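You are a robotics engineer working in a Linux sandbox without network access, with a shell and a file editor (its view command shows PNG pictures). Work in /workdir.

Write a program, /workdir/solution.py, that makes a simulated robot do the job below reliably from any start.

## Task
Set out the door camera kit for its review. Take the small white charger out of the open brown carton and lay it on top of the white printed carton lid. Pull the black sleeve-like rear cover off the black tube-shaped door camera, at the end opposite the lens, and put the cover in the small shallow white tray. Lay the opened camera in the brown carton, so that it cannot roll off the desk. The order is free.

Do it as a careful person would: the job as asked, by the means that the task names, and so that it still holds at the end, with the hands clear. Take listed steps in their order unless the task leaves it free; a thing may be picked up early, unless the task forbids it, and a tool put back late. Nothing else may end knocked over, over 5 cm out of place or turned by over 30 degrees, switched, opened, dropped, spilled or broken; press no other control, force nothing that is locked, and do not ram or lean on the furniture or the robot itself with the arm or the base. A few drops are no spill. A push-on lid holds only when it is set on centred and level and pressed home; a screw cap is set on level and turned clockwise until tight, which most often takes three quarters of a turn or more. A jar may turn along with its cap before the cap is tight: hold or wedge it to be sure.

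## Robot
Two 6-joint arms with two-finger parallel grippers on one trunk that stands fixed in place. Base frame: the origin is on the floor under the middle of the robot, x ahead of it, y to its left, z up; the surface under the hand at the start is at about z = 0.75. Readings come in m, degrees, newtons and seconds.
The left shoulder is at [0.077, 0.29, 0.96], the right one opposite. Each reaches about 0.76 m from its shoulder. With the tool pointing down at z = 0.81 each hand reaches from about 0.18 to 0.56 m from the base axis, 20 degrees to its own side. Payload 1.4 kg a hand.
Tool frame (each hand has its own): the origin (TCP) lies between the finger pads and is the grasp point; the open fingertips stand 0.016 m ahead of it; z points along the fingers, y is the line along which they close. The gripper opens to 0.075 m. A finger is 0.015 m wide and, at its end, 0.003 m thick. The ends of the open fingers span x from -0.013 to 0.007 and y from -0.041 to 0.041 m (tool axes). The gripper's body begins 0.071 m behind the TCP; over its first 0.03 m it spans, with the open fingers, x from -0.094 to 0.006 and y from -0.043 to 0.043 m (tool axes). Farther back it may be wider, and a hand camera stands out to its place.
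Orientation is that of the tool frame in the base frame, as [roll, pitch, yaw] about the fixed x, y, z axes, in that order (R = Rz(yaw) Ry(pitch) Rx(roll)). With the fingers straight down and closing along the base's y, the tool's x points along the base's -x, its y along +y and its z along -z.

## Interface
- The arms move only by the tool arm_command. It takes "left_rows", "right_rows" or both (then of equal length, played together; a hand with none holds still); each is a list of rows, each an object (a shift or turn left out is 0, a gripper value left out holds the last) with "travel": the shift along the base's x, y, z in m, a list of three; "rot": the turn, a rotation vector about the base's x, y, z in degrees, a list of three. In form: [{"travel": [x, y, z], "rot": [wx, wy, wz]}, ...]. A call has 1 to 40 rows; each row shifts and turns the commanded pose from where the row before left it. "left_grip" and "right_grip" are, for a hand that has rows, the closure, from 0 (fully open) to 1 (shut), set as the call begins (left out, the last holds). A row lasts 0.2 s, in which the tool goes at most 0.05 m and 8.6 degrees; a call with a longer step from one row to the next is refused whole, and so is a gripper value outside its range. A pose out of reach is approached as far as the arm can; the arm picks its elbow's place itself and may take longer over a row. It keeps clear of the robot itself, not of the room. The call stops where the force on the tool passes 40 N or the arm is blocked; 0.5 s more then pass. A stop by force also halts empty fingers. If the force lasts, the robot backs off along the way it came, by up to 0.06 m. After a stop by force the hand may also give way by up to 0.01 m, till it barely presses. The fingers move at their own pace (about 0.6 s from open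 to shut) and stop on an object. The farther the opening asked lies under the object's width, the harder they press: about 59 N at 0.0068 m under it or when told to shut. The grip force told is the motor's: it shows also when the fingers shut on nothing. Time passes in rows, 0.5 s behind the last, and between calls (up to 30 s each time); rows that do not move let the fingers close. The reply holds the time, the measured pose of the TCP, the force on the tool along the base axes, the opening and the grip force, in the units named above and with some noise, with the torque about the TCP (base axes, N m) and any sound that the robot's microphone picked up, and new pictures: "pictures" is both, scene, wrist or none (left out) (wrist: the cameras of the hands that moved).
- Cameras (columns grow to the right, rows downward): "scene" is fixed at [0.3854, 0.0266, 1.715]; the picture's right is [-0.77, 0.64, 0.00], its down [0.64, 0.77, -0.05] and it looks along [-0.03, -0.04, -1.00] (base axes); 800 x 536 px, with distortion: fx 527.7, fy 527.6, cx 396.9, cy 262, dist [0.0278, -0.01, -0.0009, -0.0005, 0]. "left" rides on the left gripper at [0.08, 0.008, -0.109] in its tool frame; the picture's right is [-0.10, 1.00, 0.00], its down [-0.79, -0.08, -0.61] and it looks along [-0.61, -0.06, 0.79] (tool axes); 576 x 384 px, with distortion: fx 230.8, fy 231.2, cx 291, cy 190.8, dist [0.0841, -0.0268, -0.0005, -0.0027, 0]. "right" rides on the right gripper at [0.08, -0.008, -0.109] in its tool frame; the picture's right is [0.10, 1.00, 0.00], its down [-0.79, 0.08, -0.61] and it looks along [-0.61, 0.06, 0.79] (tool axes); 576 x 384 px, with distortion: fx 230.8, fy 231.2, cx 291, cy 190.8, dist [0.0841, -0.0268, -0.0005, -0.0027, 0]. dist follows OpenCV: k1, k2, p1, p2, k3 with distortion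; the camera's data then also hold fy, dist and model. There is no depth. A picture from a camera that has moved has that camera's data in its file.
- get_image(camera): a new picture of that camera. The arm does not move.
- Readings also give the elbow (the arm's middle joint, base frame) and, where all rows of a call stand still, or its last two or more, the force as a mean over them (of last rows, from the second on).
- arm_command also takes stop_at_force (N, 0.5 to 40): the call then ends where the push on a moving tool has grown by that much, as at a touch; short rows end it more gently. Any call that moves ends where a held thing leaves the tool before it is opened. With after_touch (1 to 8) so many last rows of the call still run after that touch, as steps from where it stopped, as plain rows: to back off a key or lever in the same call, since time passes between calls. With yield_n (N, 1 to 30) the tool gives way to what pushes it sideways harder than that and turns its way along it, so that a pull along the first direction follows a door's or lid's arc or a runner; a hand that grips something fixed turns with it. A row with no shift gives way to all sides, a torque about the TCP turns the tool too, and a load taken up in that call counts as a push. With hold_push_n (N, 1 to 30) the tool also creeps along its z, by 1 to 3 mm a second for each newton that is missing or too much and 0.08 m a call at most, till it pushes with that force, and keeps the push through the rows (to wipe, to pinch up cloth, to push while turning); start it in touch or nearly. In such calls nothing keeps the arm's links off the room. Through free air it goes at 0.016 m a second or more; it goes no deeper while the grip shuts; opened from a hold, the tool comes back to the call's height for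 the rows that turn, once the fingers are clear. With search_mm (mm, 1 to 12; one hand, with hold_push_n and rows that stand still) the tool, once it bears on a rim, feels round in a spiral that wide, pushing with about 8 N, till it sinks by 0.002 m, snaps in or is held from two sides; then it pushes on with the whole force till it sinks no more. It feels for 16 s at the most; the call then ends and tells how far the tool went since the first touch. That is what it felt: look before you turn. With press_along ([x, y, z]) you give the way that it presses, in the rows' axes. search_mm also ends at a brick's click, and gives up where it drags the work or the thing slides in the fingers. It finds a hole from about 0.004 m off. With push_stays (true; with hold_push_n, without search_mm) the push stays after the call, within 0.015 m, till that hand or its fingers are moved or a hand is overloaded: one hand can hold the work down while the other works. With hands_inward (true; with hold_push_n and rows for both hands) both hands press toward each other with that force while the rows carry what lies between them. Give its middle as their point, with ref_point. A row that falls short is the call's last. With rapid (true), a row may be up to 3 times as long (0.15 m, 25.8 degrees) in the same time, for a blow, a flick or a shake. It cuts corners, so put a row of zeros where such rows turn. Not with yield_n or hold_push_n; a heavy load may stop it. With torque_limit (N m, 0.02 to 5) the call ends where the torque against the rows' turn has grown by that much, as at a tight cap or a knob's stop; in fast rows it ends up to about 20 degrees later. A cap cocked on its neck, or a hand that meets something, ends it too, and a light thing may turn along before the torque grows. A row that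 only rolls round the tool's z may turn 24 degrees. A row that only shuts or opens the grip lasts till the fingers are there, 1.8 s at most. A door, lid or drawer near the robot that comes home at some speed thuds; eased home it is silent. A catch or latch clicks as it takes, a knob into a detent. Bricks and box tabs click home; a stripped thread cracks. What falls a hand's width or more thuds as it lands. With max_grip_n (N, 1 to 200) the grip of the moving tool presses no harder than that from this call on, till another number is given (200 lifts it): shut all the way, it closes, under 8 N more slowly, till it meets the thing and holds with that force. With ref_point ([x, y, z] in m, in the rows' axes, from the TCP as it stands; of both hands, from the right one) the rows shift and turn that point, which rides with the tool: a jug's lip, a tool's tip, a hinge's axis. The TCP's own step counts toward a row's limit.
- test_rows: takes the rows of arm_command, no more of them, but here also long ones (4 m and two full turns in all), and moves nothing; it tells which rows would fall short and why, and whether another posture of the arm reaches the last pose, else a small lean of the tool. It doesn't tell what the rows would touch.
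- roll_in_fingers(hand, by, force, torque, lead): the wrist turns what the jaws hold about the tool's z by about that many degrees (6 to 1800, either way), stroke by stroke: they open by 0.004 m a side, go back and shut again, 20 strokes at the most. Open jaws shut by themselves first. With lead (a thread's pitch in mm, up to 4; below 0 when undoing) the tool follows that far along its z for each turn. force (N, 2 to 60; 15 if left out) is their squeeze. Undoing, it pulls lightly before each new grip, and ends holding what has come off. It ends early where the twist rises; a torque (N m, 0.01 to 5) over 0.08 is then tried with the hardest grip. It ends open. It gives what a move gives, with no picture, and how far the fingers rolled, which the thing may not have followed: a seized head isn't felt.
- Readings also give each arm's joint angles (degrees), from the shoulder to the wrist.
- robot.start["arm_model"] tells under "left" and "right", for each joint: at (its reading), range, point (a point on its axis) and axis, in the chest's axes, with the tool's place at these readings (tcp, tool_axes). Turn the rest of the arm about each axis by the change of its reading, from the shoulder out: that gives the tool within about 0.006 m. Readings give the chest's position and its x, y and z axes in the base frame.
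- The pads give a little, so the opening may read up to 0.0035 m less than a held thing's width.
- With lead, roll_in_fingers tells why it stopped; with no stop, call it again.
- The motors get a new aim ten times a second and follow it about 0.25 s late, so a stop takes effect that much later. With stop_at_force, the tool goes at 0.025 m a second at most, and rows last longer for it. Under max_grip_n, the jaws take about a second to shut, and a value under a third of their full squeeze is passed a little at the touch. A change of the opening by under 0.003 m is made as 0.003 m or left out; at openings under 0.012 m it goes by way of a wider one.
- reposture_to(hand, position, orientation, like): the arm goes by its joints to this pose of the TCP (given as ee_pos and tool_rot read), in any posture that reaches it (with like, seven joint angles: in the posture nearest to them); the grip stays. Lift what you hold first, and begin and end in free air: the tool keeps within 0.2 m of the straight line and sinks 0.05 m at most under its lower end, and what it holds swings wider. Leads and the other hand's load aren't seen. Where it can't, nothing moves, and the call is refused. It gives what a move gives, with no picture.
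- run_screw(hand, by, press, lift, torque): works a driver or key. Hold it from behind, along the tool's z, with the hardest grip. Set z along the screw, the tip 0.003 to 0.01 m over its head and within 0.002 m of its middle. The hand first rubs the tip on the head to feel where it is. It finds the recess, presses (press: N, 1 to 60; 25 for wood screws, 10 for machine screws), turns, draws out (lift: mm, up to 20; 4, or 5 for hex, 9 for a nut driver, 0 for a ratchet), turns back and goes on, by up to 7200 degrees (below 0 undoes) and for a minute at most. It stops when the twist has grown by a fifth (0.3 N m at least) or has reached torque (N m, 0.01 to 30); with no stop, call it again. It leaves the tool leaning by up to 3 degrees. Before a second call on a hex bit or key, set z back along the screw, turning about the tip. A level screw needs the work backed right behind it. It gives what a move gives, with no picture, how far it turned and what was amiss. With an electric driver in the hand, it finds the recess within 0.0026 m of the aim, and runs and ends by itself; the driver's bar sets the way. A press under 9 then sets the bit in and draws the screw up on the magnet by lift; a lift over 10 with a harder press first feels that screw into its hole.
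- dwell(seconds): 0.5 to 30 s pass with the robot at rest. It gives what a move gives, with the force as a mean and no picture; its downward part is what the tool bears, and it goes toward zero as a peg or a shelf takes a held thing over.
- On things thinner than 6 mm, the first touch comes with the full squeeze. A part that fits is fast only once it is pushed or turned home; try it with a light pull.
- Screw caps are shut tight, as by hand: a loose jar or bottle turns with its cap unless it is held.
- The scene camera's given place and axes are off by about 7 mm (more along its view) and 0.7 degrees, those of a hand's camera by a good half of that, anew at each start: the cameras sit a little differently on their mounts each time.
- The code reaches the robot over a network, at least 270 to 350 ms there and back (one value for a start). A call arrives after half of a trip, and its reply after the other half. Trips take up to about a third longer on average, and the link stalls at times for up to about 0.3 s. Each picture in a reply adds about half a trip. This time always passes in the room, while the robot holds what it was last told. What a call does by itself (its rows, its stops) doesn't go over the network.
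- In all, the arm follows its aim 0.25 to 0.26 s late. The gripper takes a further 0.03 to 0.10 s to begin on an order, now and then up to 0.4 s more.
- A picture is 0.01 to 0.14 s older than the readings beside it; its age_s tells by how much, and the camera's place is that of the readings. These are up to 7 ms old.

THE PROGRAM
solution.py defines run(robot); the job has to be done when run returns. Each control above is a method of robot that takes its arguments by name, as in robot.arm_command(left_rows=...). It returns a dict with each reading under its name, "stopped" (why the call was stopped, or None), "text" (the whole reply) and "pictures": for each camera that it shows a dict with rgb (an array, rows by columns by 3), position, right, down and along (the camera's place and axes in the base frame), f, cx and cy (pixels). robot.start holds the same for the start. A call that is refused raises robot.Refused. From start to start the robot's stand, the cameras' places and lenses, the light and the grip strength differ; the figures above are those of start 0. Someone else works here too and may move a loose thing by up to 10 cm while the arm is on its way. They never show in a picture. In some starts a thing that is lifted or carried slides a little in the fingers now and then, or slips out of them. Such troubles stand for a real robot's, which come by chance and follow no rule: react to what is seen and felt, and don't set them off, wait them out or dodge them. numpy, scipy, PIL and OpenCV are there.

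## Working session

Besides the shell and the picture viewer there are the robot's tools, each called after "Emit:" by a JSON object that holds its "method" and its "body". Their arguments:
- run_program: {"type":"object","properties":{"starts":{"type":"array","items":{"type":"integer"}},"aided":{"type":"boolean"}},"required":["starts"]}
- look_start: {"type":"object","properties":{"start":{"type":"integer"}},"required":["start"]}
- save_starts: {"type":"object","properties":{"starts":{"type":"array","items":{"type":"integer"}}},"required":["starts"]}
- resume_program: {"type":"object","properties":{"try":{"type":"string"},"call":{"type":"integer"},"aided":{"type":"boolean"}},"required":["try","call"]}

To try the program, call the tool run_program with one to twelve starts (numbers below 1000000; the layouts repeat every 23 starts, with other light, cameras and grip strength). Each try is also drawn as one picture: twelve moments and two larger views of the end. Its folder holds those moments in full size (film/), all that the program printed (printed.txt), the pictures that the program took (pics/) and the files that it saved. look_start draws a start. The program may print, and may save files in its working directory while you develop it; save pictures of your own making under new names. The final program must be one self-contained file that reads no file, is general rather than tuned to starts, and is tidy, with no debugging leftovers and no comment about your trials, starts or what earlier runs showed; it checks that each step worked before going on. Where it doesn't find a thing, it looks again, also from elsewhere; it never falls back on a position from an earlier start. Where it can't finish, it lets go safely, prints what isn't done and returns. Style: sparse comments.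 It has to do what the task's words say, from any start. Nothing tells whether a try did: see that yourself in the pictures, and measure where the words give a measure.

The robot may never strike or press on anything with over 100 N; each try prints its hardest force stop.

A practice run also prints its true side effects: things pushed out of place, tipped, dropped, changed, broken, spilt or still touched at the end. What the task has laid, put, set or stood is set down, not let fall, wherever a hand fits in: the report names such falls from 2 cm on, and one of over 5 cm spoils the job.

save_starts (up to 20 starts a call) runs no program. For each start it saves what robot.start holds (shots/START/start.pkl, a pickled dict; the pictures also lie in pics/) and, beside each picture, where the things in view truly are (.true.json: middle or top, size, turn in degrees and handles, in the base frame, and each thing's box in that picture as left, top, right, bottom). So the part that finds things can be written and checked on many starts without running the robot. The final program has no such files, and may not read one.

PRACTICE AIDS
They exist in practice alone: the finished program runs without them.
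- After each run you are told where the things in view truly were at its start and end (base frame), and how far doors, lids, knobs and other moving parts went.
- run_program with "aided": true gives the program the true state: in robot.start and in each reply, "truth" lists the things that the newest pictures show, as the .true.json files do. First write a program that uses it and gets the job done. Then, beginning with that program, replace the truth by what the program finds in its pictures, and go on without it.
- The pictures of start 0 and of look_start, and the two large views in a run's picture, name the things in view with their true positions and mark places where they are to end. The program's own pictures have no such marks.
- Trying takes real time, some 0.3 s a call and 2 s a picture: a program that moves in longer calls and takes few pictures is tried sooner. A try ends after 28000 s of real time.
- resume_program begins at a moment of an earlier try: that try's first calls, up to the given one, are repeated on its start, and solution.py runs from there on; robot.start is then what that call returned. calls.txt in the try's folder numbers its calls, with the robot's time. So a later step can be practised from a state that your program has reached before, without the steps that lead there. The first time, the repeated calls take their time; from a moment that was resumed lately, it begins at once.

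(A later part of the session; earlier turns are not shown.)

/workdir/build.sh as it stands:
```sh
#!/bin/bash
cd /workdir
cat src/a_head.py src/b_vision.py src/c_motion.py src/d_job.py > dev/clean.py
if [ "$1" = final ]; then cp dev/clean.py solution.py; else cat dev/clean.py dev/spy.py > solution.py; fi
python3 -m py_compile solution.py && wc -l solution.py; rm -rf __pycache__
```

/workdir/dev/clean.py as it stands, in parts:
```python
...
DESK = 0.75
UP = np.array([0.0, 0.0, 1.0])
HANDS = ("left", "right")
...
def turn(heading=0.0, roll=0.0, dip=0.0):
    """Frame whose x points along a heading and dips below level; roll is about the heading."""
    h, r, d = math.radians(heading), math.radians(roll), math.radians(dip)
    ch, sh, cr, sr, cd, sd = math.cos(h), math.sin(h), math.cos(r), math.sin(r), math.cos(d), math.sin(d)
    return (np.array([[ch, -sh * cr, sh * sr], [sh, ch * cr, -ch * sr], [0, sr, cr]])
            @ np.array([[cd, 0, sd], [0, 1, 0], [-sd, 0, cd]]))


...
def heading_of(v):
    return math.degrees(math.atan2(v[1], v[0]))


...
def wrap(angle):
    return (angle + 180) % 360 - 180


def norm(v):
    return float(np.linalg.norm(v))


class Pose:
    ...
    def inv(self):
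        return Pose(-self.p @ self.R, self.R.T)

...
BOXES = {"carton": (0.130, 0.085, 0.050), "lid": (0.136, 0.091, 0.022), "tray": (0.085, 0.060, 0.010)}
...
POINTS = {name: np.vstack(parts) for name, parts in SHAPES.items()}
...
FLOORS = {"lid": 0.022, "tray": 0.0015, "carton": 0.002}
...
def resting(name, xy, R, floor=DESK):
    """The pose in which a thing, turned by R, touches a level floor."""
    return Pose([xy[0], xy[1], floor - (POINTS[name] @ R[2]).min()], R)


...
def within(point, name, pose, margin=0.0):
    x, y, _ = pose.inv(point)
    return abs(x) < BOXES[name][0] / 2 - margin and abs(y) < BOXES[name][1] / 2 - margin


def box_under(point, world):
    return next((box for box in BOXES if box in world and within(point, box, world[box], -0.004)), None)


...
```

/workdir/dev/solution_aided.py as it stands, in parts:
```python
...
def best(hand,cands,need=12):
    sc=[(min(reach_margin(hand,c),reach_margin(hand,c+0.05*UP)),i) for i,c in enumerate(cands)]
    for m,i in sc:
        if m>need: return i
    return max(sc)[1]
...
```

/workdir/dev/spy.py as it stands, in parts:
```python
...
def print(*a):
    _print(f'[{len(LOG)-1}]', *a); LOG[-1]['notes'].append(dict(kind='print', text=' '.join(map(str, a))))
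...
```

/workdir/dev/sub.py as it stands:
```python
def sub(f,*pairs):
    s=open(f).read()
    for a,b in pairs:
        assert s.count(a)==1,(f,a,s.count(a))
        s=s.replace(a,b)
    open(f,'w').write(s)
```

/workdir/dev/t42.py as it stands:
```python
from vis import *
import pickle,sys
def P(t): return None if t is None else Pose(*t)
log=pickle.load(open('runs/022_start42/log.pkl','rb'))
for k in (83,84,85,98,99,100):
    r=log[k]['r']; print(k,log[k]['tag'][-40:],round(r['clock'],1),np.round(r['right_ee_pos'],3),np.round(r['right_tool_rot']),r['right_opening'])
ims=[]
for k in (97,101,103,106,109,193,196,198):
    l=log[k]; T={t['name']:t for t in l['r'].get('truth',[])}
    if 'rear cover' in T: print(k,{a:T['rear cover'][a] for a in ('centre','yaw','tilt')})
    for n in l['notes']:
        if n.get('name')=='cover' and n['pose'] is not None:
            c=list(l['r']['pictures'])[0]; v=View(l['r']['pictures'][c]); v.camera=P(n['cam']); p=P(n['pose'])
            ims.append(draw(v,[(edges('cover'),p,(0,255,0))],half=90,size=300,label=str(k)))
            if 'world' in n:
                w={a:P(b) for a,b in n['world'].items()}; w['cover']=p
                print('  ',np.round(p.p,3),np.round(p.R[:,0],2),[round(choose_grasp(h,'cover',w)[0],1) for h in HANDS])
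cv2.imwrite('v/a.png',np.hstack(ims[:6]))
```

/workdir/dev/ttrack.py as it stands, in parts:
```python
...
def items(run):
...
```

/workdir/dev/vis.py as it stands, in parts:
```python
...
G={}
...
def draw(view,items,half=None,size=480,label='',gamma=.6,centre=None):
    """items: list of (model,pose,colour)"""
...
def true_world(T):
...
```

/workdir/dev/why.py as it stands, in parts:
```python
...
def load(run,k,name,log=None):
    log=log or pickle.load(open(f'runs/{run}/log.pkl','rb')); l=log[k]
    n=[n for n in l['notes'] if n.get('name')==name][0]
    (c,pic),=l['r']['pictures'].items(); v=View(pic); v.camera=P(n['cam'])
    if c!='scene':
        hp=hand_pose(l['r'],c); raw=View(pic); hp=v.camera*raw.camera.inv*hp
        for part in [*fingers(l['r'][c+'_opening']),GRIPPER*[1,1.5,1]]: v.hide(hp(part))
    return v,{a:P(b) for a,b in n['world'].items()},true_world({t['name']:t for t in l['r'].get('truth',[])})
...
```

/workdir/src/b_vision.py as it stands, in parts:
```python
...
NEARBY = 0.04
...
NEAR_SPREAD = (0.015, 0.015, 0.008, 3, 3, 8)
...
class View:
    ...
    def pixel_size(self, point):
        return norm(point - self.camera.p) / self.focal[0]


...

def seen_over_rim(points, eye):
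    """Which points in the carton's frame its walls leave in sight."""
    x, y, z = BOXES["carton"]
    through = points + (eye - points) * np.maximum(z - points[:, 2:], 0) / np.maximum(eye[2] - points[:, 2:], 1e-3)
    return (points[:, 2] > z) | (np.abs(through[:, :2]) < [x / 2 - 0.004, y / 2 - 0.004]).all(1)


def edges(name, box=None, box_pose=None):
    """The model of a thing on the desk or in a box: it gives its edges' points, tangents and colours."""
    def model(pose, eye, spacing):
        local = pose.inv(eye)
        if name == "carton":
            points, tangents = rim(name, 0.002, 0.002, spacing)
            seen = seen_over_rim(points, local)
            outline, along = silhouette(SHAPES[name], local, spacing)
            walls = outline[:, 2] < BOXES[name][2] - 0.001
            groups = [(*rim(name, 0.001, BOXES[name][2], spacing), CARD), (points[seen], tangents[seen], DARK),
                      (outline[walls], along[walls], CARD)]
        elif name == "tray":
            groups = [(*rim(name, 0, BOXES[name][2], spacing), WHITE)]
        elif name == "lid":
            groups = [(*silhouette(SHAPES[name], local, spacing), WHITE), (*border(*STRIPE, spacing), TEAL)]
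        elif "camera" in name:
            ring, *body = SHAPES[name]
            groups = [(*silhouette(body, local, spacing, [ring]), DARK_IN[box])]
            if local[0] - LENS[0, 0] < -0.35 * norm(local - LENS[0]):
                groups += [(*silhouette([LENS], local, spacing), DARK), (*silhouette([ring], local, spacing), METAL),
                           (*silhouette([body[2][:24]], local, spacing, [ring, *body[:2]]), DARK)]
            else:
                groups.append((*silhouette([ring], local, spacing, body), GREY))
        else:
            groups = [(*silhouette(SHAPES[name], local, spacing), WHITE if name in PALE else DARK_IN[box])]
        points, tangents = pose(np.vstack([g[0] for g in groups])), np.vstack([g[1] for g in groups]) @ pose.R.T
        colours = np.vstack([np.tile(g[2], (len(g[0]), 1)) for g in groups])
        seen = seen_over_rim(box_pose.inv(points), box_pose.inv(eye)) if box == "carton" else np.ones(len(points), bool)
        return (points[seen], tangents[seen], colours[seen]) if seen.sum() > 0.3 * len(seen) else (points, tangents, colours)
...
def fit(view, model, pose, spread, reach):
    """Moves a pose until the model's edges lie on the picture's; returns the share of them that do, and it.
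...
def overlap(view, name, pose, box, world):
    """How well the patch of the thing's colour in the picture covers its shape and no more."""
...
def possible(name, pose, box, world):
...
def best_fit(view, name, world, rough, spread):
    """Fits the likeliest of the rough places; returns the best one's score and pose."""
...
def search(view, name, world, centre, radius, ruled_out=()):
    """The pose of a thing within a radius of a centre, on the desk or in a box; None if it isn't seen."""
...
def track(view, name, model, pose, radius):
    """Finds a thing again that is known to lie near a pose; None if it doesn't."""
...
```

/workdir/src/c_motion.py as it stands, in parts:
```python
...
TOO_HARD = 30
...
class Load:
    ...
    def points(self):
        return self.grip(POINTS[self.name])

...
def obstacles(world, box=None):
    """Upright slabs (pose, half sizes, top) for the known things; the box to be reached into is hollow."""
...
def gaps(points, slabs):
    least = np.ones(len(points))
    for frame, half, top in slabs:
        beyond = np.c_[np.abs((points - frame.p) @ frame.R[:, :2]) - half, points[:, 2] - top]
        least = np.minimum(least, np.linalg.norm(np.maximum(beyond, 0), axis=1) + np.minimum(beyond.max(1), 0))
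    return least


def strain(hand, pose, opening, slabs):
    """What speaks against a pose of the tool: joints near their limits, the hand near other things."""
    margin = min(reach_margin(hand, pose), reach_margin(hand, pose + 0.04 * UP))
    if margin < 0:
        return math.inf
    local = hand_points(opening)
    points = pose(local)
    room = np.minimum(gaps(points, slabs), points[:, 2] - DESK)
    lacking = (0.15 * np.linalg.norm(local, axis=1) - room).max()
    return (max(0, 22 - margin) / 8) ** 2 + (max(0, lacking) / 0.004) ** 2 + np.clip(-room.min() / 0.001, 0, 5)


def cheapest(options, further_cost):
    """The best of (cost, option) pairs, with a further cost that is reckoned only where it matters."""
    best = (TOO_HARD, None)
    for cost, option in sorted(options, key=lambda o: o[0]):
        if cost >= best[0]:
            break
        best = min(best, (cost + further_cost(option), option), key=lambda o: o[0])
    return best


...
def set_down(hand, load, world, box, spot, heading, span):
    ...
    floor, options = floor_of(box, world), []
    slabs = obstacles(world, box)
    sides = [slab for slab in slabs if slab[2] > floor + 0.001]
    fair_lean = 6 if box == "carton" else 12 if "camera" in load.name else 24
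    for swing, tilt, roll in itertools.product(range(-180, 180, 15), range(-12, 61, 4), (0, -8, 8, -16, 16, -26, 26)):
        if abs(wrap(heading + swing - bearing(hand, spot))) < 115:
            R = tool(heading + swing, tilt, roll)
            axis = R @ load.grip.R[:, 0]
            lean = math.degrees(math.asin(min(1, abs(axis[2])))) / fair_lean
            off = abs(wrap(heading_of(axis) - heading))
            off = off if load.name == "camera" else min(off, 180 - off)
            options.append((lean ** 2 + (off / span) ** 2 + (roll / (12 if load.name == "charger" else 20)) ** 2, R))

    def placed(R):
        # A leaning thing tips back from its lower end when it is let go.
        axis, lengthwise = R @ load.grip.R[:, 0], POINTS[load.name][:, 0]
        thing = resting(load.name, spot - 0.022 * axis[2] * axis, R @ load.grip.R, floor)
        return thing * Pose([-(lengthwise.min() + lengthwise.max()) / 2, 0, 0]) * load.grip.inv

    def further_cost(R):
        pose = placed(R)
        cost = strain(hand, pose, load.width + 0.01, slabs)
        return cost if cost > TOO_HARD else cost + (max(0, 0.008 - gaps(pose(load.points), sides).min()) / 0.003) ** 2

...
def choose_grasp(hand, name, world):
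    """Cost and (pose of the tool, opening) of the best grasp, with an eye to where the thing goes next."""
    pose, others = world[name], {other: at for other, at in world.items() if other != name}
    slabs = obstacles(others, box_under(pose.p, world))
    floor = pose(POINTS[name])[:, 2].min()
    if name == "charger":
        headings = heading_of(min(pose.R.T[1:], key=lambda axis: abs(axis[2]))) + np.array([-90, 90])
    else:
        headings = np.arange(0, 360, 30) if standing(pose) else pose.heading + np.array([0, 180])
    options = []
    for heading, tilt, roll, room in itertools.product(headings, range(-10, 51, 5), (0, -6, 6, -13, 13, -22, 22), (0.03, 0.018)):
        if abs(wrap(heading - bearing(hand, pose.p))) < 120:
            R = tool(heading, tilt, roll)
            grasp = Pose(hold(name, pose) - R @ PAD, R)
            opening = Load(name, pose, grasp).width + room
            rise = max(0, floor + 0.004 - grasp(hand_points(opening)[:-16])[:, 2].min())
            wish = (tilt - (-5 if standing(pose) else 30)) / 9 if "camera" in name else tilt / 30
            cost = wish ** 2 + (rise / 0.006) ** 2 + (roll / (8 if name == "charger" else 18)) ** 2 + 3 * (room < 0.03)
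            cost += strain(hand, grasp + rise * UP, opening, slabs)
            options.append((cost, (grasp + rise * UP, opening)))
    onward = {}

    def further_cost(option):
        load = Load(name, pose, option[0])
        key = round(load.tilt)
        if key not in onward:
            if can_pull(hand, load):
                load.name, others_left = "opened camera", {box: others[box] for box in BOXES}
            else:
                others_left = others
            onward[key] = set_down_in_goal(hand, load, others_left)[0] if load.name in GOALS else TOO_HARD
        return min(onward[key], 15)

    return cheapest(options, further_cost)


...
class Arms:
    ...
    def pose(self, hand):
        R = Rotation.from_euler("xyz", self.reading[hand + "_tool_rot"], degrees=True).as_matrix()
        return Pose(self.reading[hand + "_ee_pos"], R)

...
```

View /workdir/v/a.png

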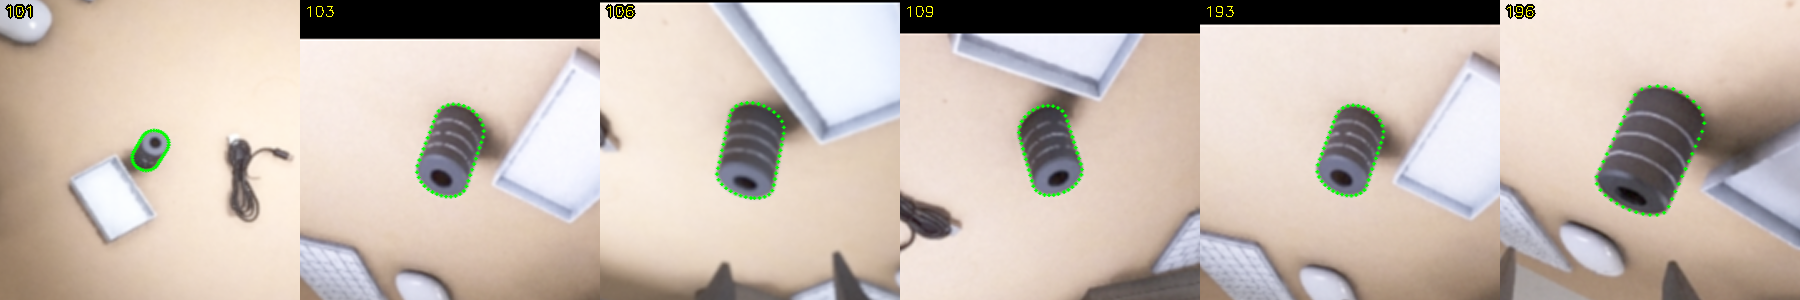

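```bash
cd /workdir && cat > dev/reachmap.py <<'EOF'
from vis import *
import sys,multiprocessing as mp
off=np.array([0.035,0.106,0])
W={'carton':Pose(np.array([0.551,0.1,DESK])+off,turn(45)),'lid':Pose(np.array([0.29,-0.106,DESK])+off,turn(45)),'tray':Pose(np.array([0.587,-0.134,DESK])+off,turn(45))}
name=sys.argv[1]
Rs=[turn(h) for h in (range(0,180,45) if name=='cover' else range(0,360,45))]+([turn(0,0,90)] if name=='cover' else [])
def cell(a):
    x,y=a; p=np.array([x,y,DESK+.01])
    if gaps(p[None],obstacles(W))[0]<0.03: return '  ##  '
    s=''
    for R in Rs:
        w={**W,name:resting(name,p,R)}
        c=[choose_grasp(h,name,w) for h in HANDS]
        s+='.' if all(o is None for _,o in c) else 'o' if min(k for k,o in c if o)<15 else '+'
    return s.ljust(6)
xs=np.arange(0.8,0.14,-0.06); ys=np.arange(0.5,-0.61,-0.1)
with mp.Pool(2) as P: r=P.map(cell,[(x,y) for x in xs for y in ys])
print('     ',' '.join(f'{y:.1f}'.ljust(max(6,len(Rs))) for y in ys))
for i,x in enumerate(xs): print(f'{x:.2f} ',' '.join(c.ljust(len(Rs)) for c in r[i*len(ys):(i+1)*len(ys)]))
EOF
export OMP_NUM_THREADS=1; time python3 dev/reachmap.py cover
```

```text
Still running in the background as job /tmp/bash_jobs.1000/cee68f5ecc61 (pid 6035).
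```

```bash
cat /tmp/bash_jobs.1000/cee68f5ecc61/stdout /tmp/bash_jobs.1000/cee68f5ecc61/stderr
```

```text
      0.5    0.4    0.3    0.2    0.1    0.0    -0.1   -0.2   -0.3   -0.4   -0.5   -0.6  
0.80  .....  .....  .....  .....  .....  .....  .....  .....  .....  .....  .....  ..... 
0.74  .....  ++..+  +..o+  ...+.  .....  .....  .+...  +o.++  +o.o+  ++.o+  ...+.  ..... 
0.68  oo.oo  oo.oo  oo+oo    ##   oo..o    ##   oo.oo  oo.oo  ooooo  oo.oo  oo.oo  o..o+ 
0.62  ooooo  ooooo    ##     ##   ooooo    ##     ##   ooooo  ooooo  ooooo  ooooo  ooooo 
0.56  ooooo  ooooo  ooooo    ##   ooooo  ooooo  ooooo  ooooo  ooooo  ooooo  ooooo  ooooo 
0.50  ooooo  ooooo  ooooo    ##   ooooo  ooooo  ooooo  ooooo  ooooo  ooooo  ooooo  ooooo 
0.44  ooooo  ooooo  ooooo  ooooo  ooooo  ooooo  ooooo  ooooo  ooooo  ooooo  ooooo  ooooo 
0.38  ooooo  ooooo  ooooo  ooooo  ooooo    ##   ooooo  ooooo  ooooo  ooooo  ooooo  ooooo 
0.32  ooooo  ooooo  ooooo  ooooo    ##     ##     ##   ooooo  ooooo  ooooo  ooooo  ooooo 
0.26  ooooo  ooooo  ooooo  ooooo  ooooo    ##   ooooo  ooooo  ooooo  ooooo  ooooo  ooooo 
0.20  ooooo  ooooo  ooooo  ooooo  ooooo  ooooo  ooooo  ooooo  ooooo  ooooo  ooooo  ooooo 
0.14  ooooo  ooooo  ooooo  ooooo  ooooo  ooooo  ooooo  ooooo  ooooo  ooooo  ooooo  ooooo 

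real	10m19.823s
user	19m55.911s
sys	0m0.240s
```

```bash
cd /workdir && cat > /tmp/e.py <<'EOF'
import sys; sys.path.insert(0,'dev')
from sub import sub
sub('src/c_motion.py',
('def strain(hand, pose, opening, slabs):','def strain(hand, pose, opening, slabs, desk):'),
('points[:, 2] - DESK)\n    lacking','points[:, 2] - desk)\n    lacking'),
('''def cheapest(options, further_cost):''','''def cheapest(options, further_cost, limit):'''),
('''    best = (TOO_HARD, None)
''','''    best = (limit, None)
'''),
('''        if cost >= best[0]:''','''        if cost >= min(best[0], TOO_HARD):'''),
('''cost = strain(hand, pose, load.width + 0.01, slabs)''','''cost = strain(hand, pose, load.width + 0.01, slabs, floor - FLOORS.get(box, 0))'''),
('''cheapest(options, further_cost)
    if R is None''','''cheapest(options, further_cost, TOO_HARD)
    if R is None'''),
('''    return cheapest(options, further_cost)
''','''    return cheapest(options, further_cost, 2 * TOO_HARD)
'''),
('''            lean = math.degrees(math.asin(min(1, abs(axis[2])))) / fair_lean
            off = abs(wrap(heading_of(axis) - heading))
            off = off if load.name == "camera" else min(off, 180 - off)
            options.append((lean ** 2 + (off / span) ** 2 + (roll / (12 if load.name == "charger" else 20)) ** 2, R))
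''','''            lean = math.degrees(math.asin(min(1, abs(axis[2]))))
            off = abs(wrap(heading_of(axis) - heading))
            off = off if load.name == "camera" else min(off, 180 - off)
            cost = (lean / fair_lean) ** 2 + (off / span) ** 2
            if load.name == "cover":
                cost = min(cost, 4 + ((90 - lean) / 6) ** 2)
            options.append((cost + (roll / (12 if load.name == "charger" else 20)) ** 2, R))
'''),
('''    slabs = obstacles(others, box_under(pose.p, world))
    floor = pose(POINTS[name])[:, 2].min()
''','''    box, floor = box_under(pose.p, world), pose(POINTS[name])[:, 2].min()
    slabs = obstacles(others, box)
'''),
('''range(-10, 51, 5), (0, -6, 6, -13, 13, -22, 22), (0.03, 0.018)):''','''range(-10, 71, 5), (0, -6, 6, -13, 13, -22, 22), (0.03, 0.018)):'''),
('''strain(hand, grasp + rise * UP, opening, slabs)''','''strain(hand, grasp + rise * UP, opening, slabs, floor - FLOORS.get(box, 0))'''),
('''{box: others[box] for box in BOXES}''','''{each: others[each] for each in BOXES}'''),
)
EOF
python3 /tmp/e.py; ./build.sh; python3 dev/t42.py | tail -12; sed -n '/^def set_down(/,/^def set_down_in_goal/p' src/c_motion.py
```

```text
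1267 solution.py
97 {'centre': [0.418, -0.229, 0.849], 'yaw': -105.0, 'tilt': 40}
   [ 0.694 -0.023  0.768] [ 0.  0. -1.] [60, np.float64(16.3)]
103 {'centre': [0.685, -0.035, 0.768], 'yaw': -133.0, 'tilt': 0}
   [ 0.692 -0.032  0.758] [ 0.01 -0.01 -1.  ] [60, np.float64(13.7)]
106 {'centre': [0.685, -0.035, 0.768], 'yaw': -133.0, 'tilt': 0}
   [ 0.689 -0.045  0.771] [-0.   -0.01 -1.  ] [60, np.float64(12.4)]
109 {'centre': [0.685, -0.035, 0.768], 'yaw': -133.0, 'tilt': 0}
   [ 0.686 -0.04   0.755] [-0.   -0.03 -1.  ] [60, np.float64(11.1)]
193 {'centre': [0.685, -0.035, 0.768], 'yaw': -133.0, 'tilt': 0}
   [ 0.692 -0.031  0.759] [ 0.01 -0.01 -1.  ] [60, np.float64(13.7)]
196 {'centre': [0.685, -0.035, 0.768], 'yaw': -133.0, 'tilt': 0}
198 {'centre': [0.685, -0.035, 0.768], 'yaw': -133.0, 'tilt': 0}
def set_down(hand, load, world, box, spot, heading, span):
    """Cost and pose of the tool for laying a load on a spot, its heading within a span of the given one."""
    floor, options = floor_of(box, world), []
    slabs = obstacles(world, box)
    sides = [slab for slab in slabs if slab[2] > floor + 0.001]
    fair_lean = 6 if box == "carton" else 12 if "camera" in load.name else 24
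    for swing, tilt, roll in itertools.product(range(-180, 180, 15), range(-12, 61, 4), (0, -8, 8, -16, 16, -26, 26)):
        if abs(wrap(heading + swing - bearing(hand, spot))) < 115:
            R = tool(heading + swing, tilt, roll)
            axis = R @ load.grip.R[:, 0]
            lean = math.degrees(math.asin(min(1, abs(axis[2]))))
            off = abs(wrap(heading_of(axis) - heading))
            off = off if load.name == "camera" else min(off, 180 - off)
            cost = (lean / fair_lean) ** 2 + (off / span) ** 2
            if load.name == "cover":
                cost = min(cost, 4 + ((90 - lean) / 6) ** 2)
            options.append((cost + (roll / (12 if load.name == "charger" else 20)) ** 2, R))

    def placed(R):
        # A leaning thing tips back from its lower end when it is let go.
        axis, lengthwise = R @ load.grip.R[:, 0], POINTS[load.name][:, 0]
        thing = resting(load.name, spot - 0.022 * axis[2] * axis, R @ load.grip.R, floor)
        return thing * Pose([-(lengthwise.min() + lengthwise.max()) / 2, 0, 0]) * load.grip.inv

    def further_cost(R):
        pose = placed(R)
        cost = strain(hand, pose, load.width + 0.01, slabs, floor - FLOORS.get(box, 0))
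        return cost if cost > TOO_HARD else cost + (max(0, 0.008 - gaps(pose(load.points), sides).min()) / 0.003) ** 2

    cost, R = cheapest(options, further_cost, TOO_HARD)
    if R is None:
        return cost, None
    pose = placed(R)
    return cost, pose + (floor - pose(load.points)[:, 2].min()) * UP


def set_down_in_goal(hand, load, world):
```

```bash
cd /workdir && cat > dev/show.py <<'EOF'
from vis import *
import pickle,sys
def P(t): return None if t is None else Pose(*t)
ims=[]
for a in sys.argv[1:]:
    run,ks=a.split(':'); log=pickle.load(open(f'runs/{run.replace("_","_start")}/log.pkl','rb'))
    for k in map(int,ks.split(',')):
        l=log[k]
        n=[n for n in l['notes'] if n.get('pose') is not None and 'cam' in n][-1]
        c=list(l['r']['pictures'])[0]; v=View(l['r']['pictures'][c]); v.camera=P(n['cam']); p=P(n['pose'])
        m=(lambda *a,n=n:(n['pts'],)) if 'pts' in n else edges(n.get('name','charger'))
        ims.append(draw(v,[(m,p,(0,255,0))],size=400,label=f"{run}:{k} {n['score']:.2f}"))
while len(ims)%4 and len(ims)>4: ims.append(ims[0]*0)
cv2.imwrite('v/a.png',np.vstack([np.hstack(ims[i:i+4]) for i in range(0,len(ims),4)]))
EOF
python3 dev/show.py 022_42:7,9,18 012_15:9
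```

```text
(no output)
```

View /workdir/v/a.png

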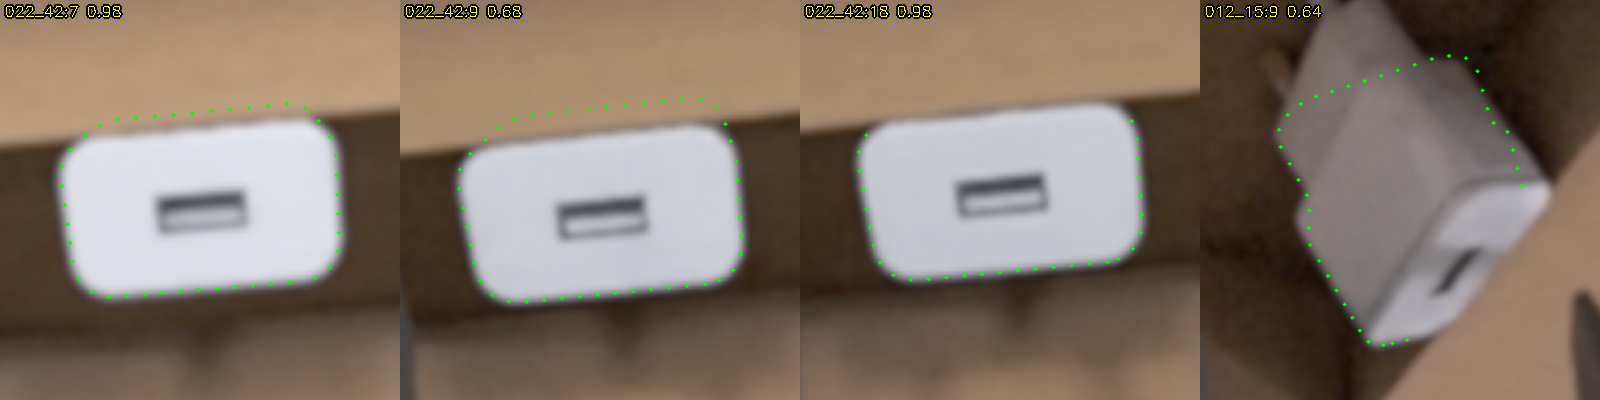

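```bash
cd /workdir && cat > dev/tmargin.py <<'EOF'
from vis import *
import pickle,sys,glob,multiprocessing as mp
def P(t): return None if t is None else Pose(*t)
cases=[]
for run in sorted(glob.glob('runs/01[3-9]*')+glob.glob('runs/02*')):
    try: log=pickle.load(open(run+'/log.pkl','rb'))
    except Exception: continue
    carton=None
    for k,l in enumerate(log[:40]):
        w=true_world({t['name']:t for t in l['r'].get('truth',[])})
        for n in l['notes']:
            if n['kind']=='fit' and n['name']=='charger' and 'world' in n: carton=P(n['world']['carton'])
            if n['kind']=='track' and 'pick:charger' in l['tag'] and carton and 'charger' in w and within(w['charger'].p,'carton',carton):
                cases.append((run[5:]+':'+str(k),list(l['r']['pictures'].values())[0],n['cam'],n['prior'],(carton.p,carton.R),w['charger'].p,n['pose'][0]))
def one(c):
    tag,pic,cam,prior,carton,true,old=c; v=View(pic); v.camera=P(cam); out=[]
    for m in (0.004,0.008,0.012):
        def sor(points,eye):
            x,y,z=BOXES['carton']
            through=points+(eye-points)*np.maximum(z-points[:,2:],0)/np.maximum(eye[2]-points[:,2:],1e-3)
            return (points[:,2]>z)|(np.abs(through[:,:2])<[x/2-m,y/2-m]).all(1)
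        G['seen_over_rim']=sor; rec=[]
        def f(*a): r=fit(*a); rec.append(r); return r
        G['fit']=f; track(v,'charger',edges('charger','carton',P(carton)),P(prior),0.02)
        q,p=max(rec,key=lambda r:r[0]); out+=[q,norm(p.p-old)*1000]
    return out
with mp.Pool(2) as p: r=np.array(p.map(one,cases))
print(len(r)); print('min',r.min(0).round(2)); print('med',np.median(r,0).round(2)); print('max',r.max(0).round(2))
for c,x in zip(cases,r):
    if x[::2].min()<.85 or x[1::2].max()>4: print(c[0],x.round(2))
EOF
export OMP_NUM_THREADS=1; time python3 dev/tmargin.py
```

```text
56
min [0.62 0.   0.62 0.   0.62 0.  ]
med [0.98 0.   0.98 0.46 0.98 0.41]
max [0.99 8.6  0.99 8.6  0.99 8.6 ]
019_start34:7 [0.62 8.6  0.62 8.6  0.62 8.6 ]
019_start34:9 [0.69 7.73 0.69 7.73 0.69 7.73]
022_start39:9 [0.93 0.   0.99 5.33 0.99 5.43]
022_start42:9 [0.68 0.   0.95 1.69 0.98 0.77]
real	0m12.074s
user	0m20.347s
sys	0m0.812s
```

```bash
cd /workdir && cat > /tmp/e.py <<'EOF'
import sys; sys.path.insert(0,'dev')
from sub import sub
sub('src/b_vision.py',
('def seen_over_rim(points, eye):','def seen_over_rim(points, eye, margin):'),
('[x / 2 - 0.004, y / 2 - 0.004]).all(1)','[x / 2 - margin, y / 2 - margin]).all(1)'),
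('seen = seen_over_rim(points, local)','seen = seen_over_rim(points, local, 0.004)'),
('box_pose.inv(eye)) if box','box_pose.inv(eye), 0.008) if box'))
EOF
python3 /tmp/e.py; ./build.sh; cat > dev/replay.py <<'EOF'
from vis import *
import pickle,sys,glob,multiprocessing as mp
def P(t): return None if t is None else Pose(*t)
name,box=sys.argv[1],sys.argv[2]; cases=[]
for run in sorted(sum([glob.glob('runs/'+g) for g in sys.argv[3:]],[])):
    try: log=pickle.load(open(run+'/log.pkl','rb'))
    except Exception: continue
    for k,l in enumerate(log):
        ns=[n for n in l['notes'] if n['kind']=='fit' and n['name']==name and 'world' in n and n['pose'] is not None]
        if ns:
            n=ns[-1]
            if str(box_under(n['pose'][0],{a:P(b) for a,b in n['world'].items()}))==box and n['score']>.6:
                cases.append((run[5:]+':'+str(k),list(l['r']['pictures'].items())[0],n))
cases=cases[::max(1,len(cases)//70)]
def one(c):
    tag,(cam,pic),n=c; v=View(pic); v.camera=P(n['cam']); w={a:P(b) for a,b in n['world'].items()}; rec=[]
    def f(*a): r=best_fit(*a); rec.append(r); return r
    G['best_fit']=f; search(v,name,w,n['pose'][0],NEARBY)
    return cam=='scene',n['score'],rec[0][0],norm(rec[0][1].p-n['pose'][0])*1000
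with mp.Pool(2) as p: r=np.array(p.map(one,cases))
for s in (1,0):
    q=r[r[:,0]==s]
    if len(q): print('scene' if s else 'hand',len(q),'old',np.sort(q[:,1])[:5].round(2),'new',np.sort(q[:,2])[:5].round(2),'med',np.median(q[:,1:],0).round(2),'maxd',q[:,3].max().round())
EOF
export OMP_NUM_THREADS=1; python3 dev/replay.py 'opened camera' carton '01[3-9]*' '02*'; python3 dev/replay.py 'charger' carton '01[3-9]*' '02*'
```

```text
1267 solution.py
scene 55 old [0.65 0.67 0.69 0.71 0.72] new [0.65 0.67 0.69 0.72 0.73] med [0.77 0.77 0.  ] maxd 22.0
hand 29 old [0.66 0.71 0.72 0.72 0.73] new [0.04 0.24 0.27 0.67 0.69] med [0.77 0.77 0.  ] maxd 55.0
scene 66 old [0.69 0.71 0.71 0.73 0.74] new [0.32 0.33 0.33 0.34 0.35] med [0.97 0.97 0.03] maxd 23.0
hand 33 old [0.72 0.78 0.79 0.79 1.  ] new [0.36 0.39 0.43 0.64 1.02] med [1.05 1.05 0.02] maxd 24.0
```

```bash
cd /workdir && cat >> dev/replay.py <<'EOF'
print(' '.join(f'{c[0]}({x[1]:.2f}>{x[2]:.2f},{x[3]:.0f}mm)' for c,x in zip(cases,r) if x[2]<x[1]-.05 or x[3]>12))
EOF
export OMP_NUM_THREADS=1; python3 dev/replay.py 'opened camera' carton '01[3-9]*' '02*'; python3 dev/replay.py 'charger' carton '01[3-9]*' '02*' | tail -1
```

```text
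scene 55 old [0.65 0.67 0.69 0.71 0.72] new [0.65 0.67 0.69 0.72 0.73] med [0.77 0.77 0.  ] maxd 22.0
hand 29 old [0.66 0.71 0.72 0.72 0.73] new [0.04 0.24 0.27 0.67 0.69] med [0.77 0.77 0.  ] maxd 55.0
013_start20:64(0.75>0.79,13mm) 015_start15:156(0.77>0.04,55mm) 015_start15:158(0.72>0.76,22mm) 015_start15:250(0.72>0.24,19mm) 015_start15:252(0.71>0.78,21mm) 015_start15:273(0.73>0.27,38mm) 022_start43:62(0.77>0.77,16mm)
015_start15:158(0.71>0.35,6mm) 015_start15:160(0.78>0.36,0mm) 015_start15:171(0.79>0.38,0mm) 015_start15:175(0.80>0.39,0mm) 015_start15:184(0.80>0.40,3mm) 015_start15:191(0.78>0.39,4mm) 015_start15:193(0.79>0.39,13mm) 015_start15:195(0.79>0.43,24mm) 015_start15:199(0.71>0.32,3mm) 015_start15:229(0.74>0.33,0mm) 015_start15:252(0.69>0.33,20mm) 015_start15:275(0.73>0.34,23mm) 019_start33:4(1.01>1.03,13mm) 019_start35:4(0.72>0.64,5mm)
```

```bash
cd /workdir && cat > /tmp/s.py <<'EOF'
import sys; sys.path.insert(0,'dev')
from vis import *
import pickle
def P(t): return None if t is None else Pose(*t)
log=pickle.load(open('runs/015_start15/log.pkl','rb')); ims=[]
for k in (156,250,273):
    l=log[k]; n=[n for n in l['notes'] if n.get('name')=='opened camera'][-1]
    v=View(list(l['r']['pictures'].values())[0]); v.camera=P(n['cam']); w={a:P(b) for a,b in n['world'].items()}; p=P(n['pose'])
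    m=edges('opened camera','carton',w['carton'])
    print(k,l['tag'],possible('opened camera',p,'carton',w),fit(v,m,p,NEAR_SPREAD,.007)[0],overlap(v,'opened camera',p,'carton',w),v.pixel_size(p.p))
    ims.append(draw(v,[(m,p,(0,255,0)),(edges('carton'),w['carton'],(0,0,255))],size=450,label=str(k)))
cv2.imwrite('v/a.png',np.hstack(ims))
EOF
python3 /tmp/s.py
```

```text
156 survey/hunt:charger/inspect:charger/view True 0.15316349012720906 0.14033898305084747 0.0044445827089116385
250 survey/hunt:charger/inspect:charger/view True 0.18087358722494495 0.05123839009287928 0.004442549522797142
273 survey/hunt:charger/inspect:charger/view True 0.19744823638234488 0.08641172859567403 0.004413199758120976
```

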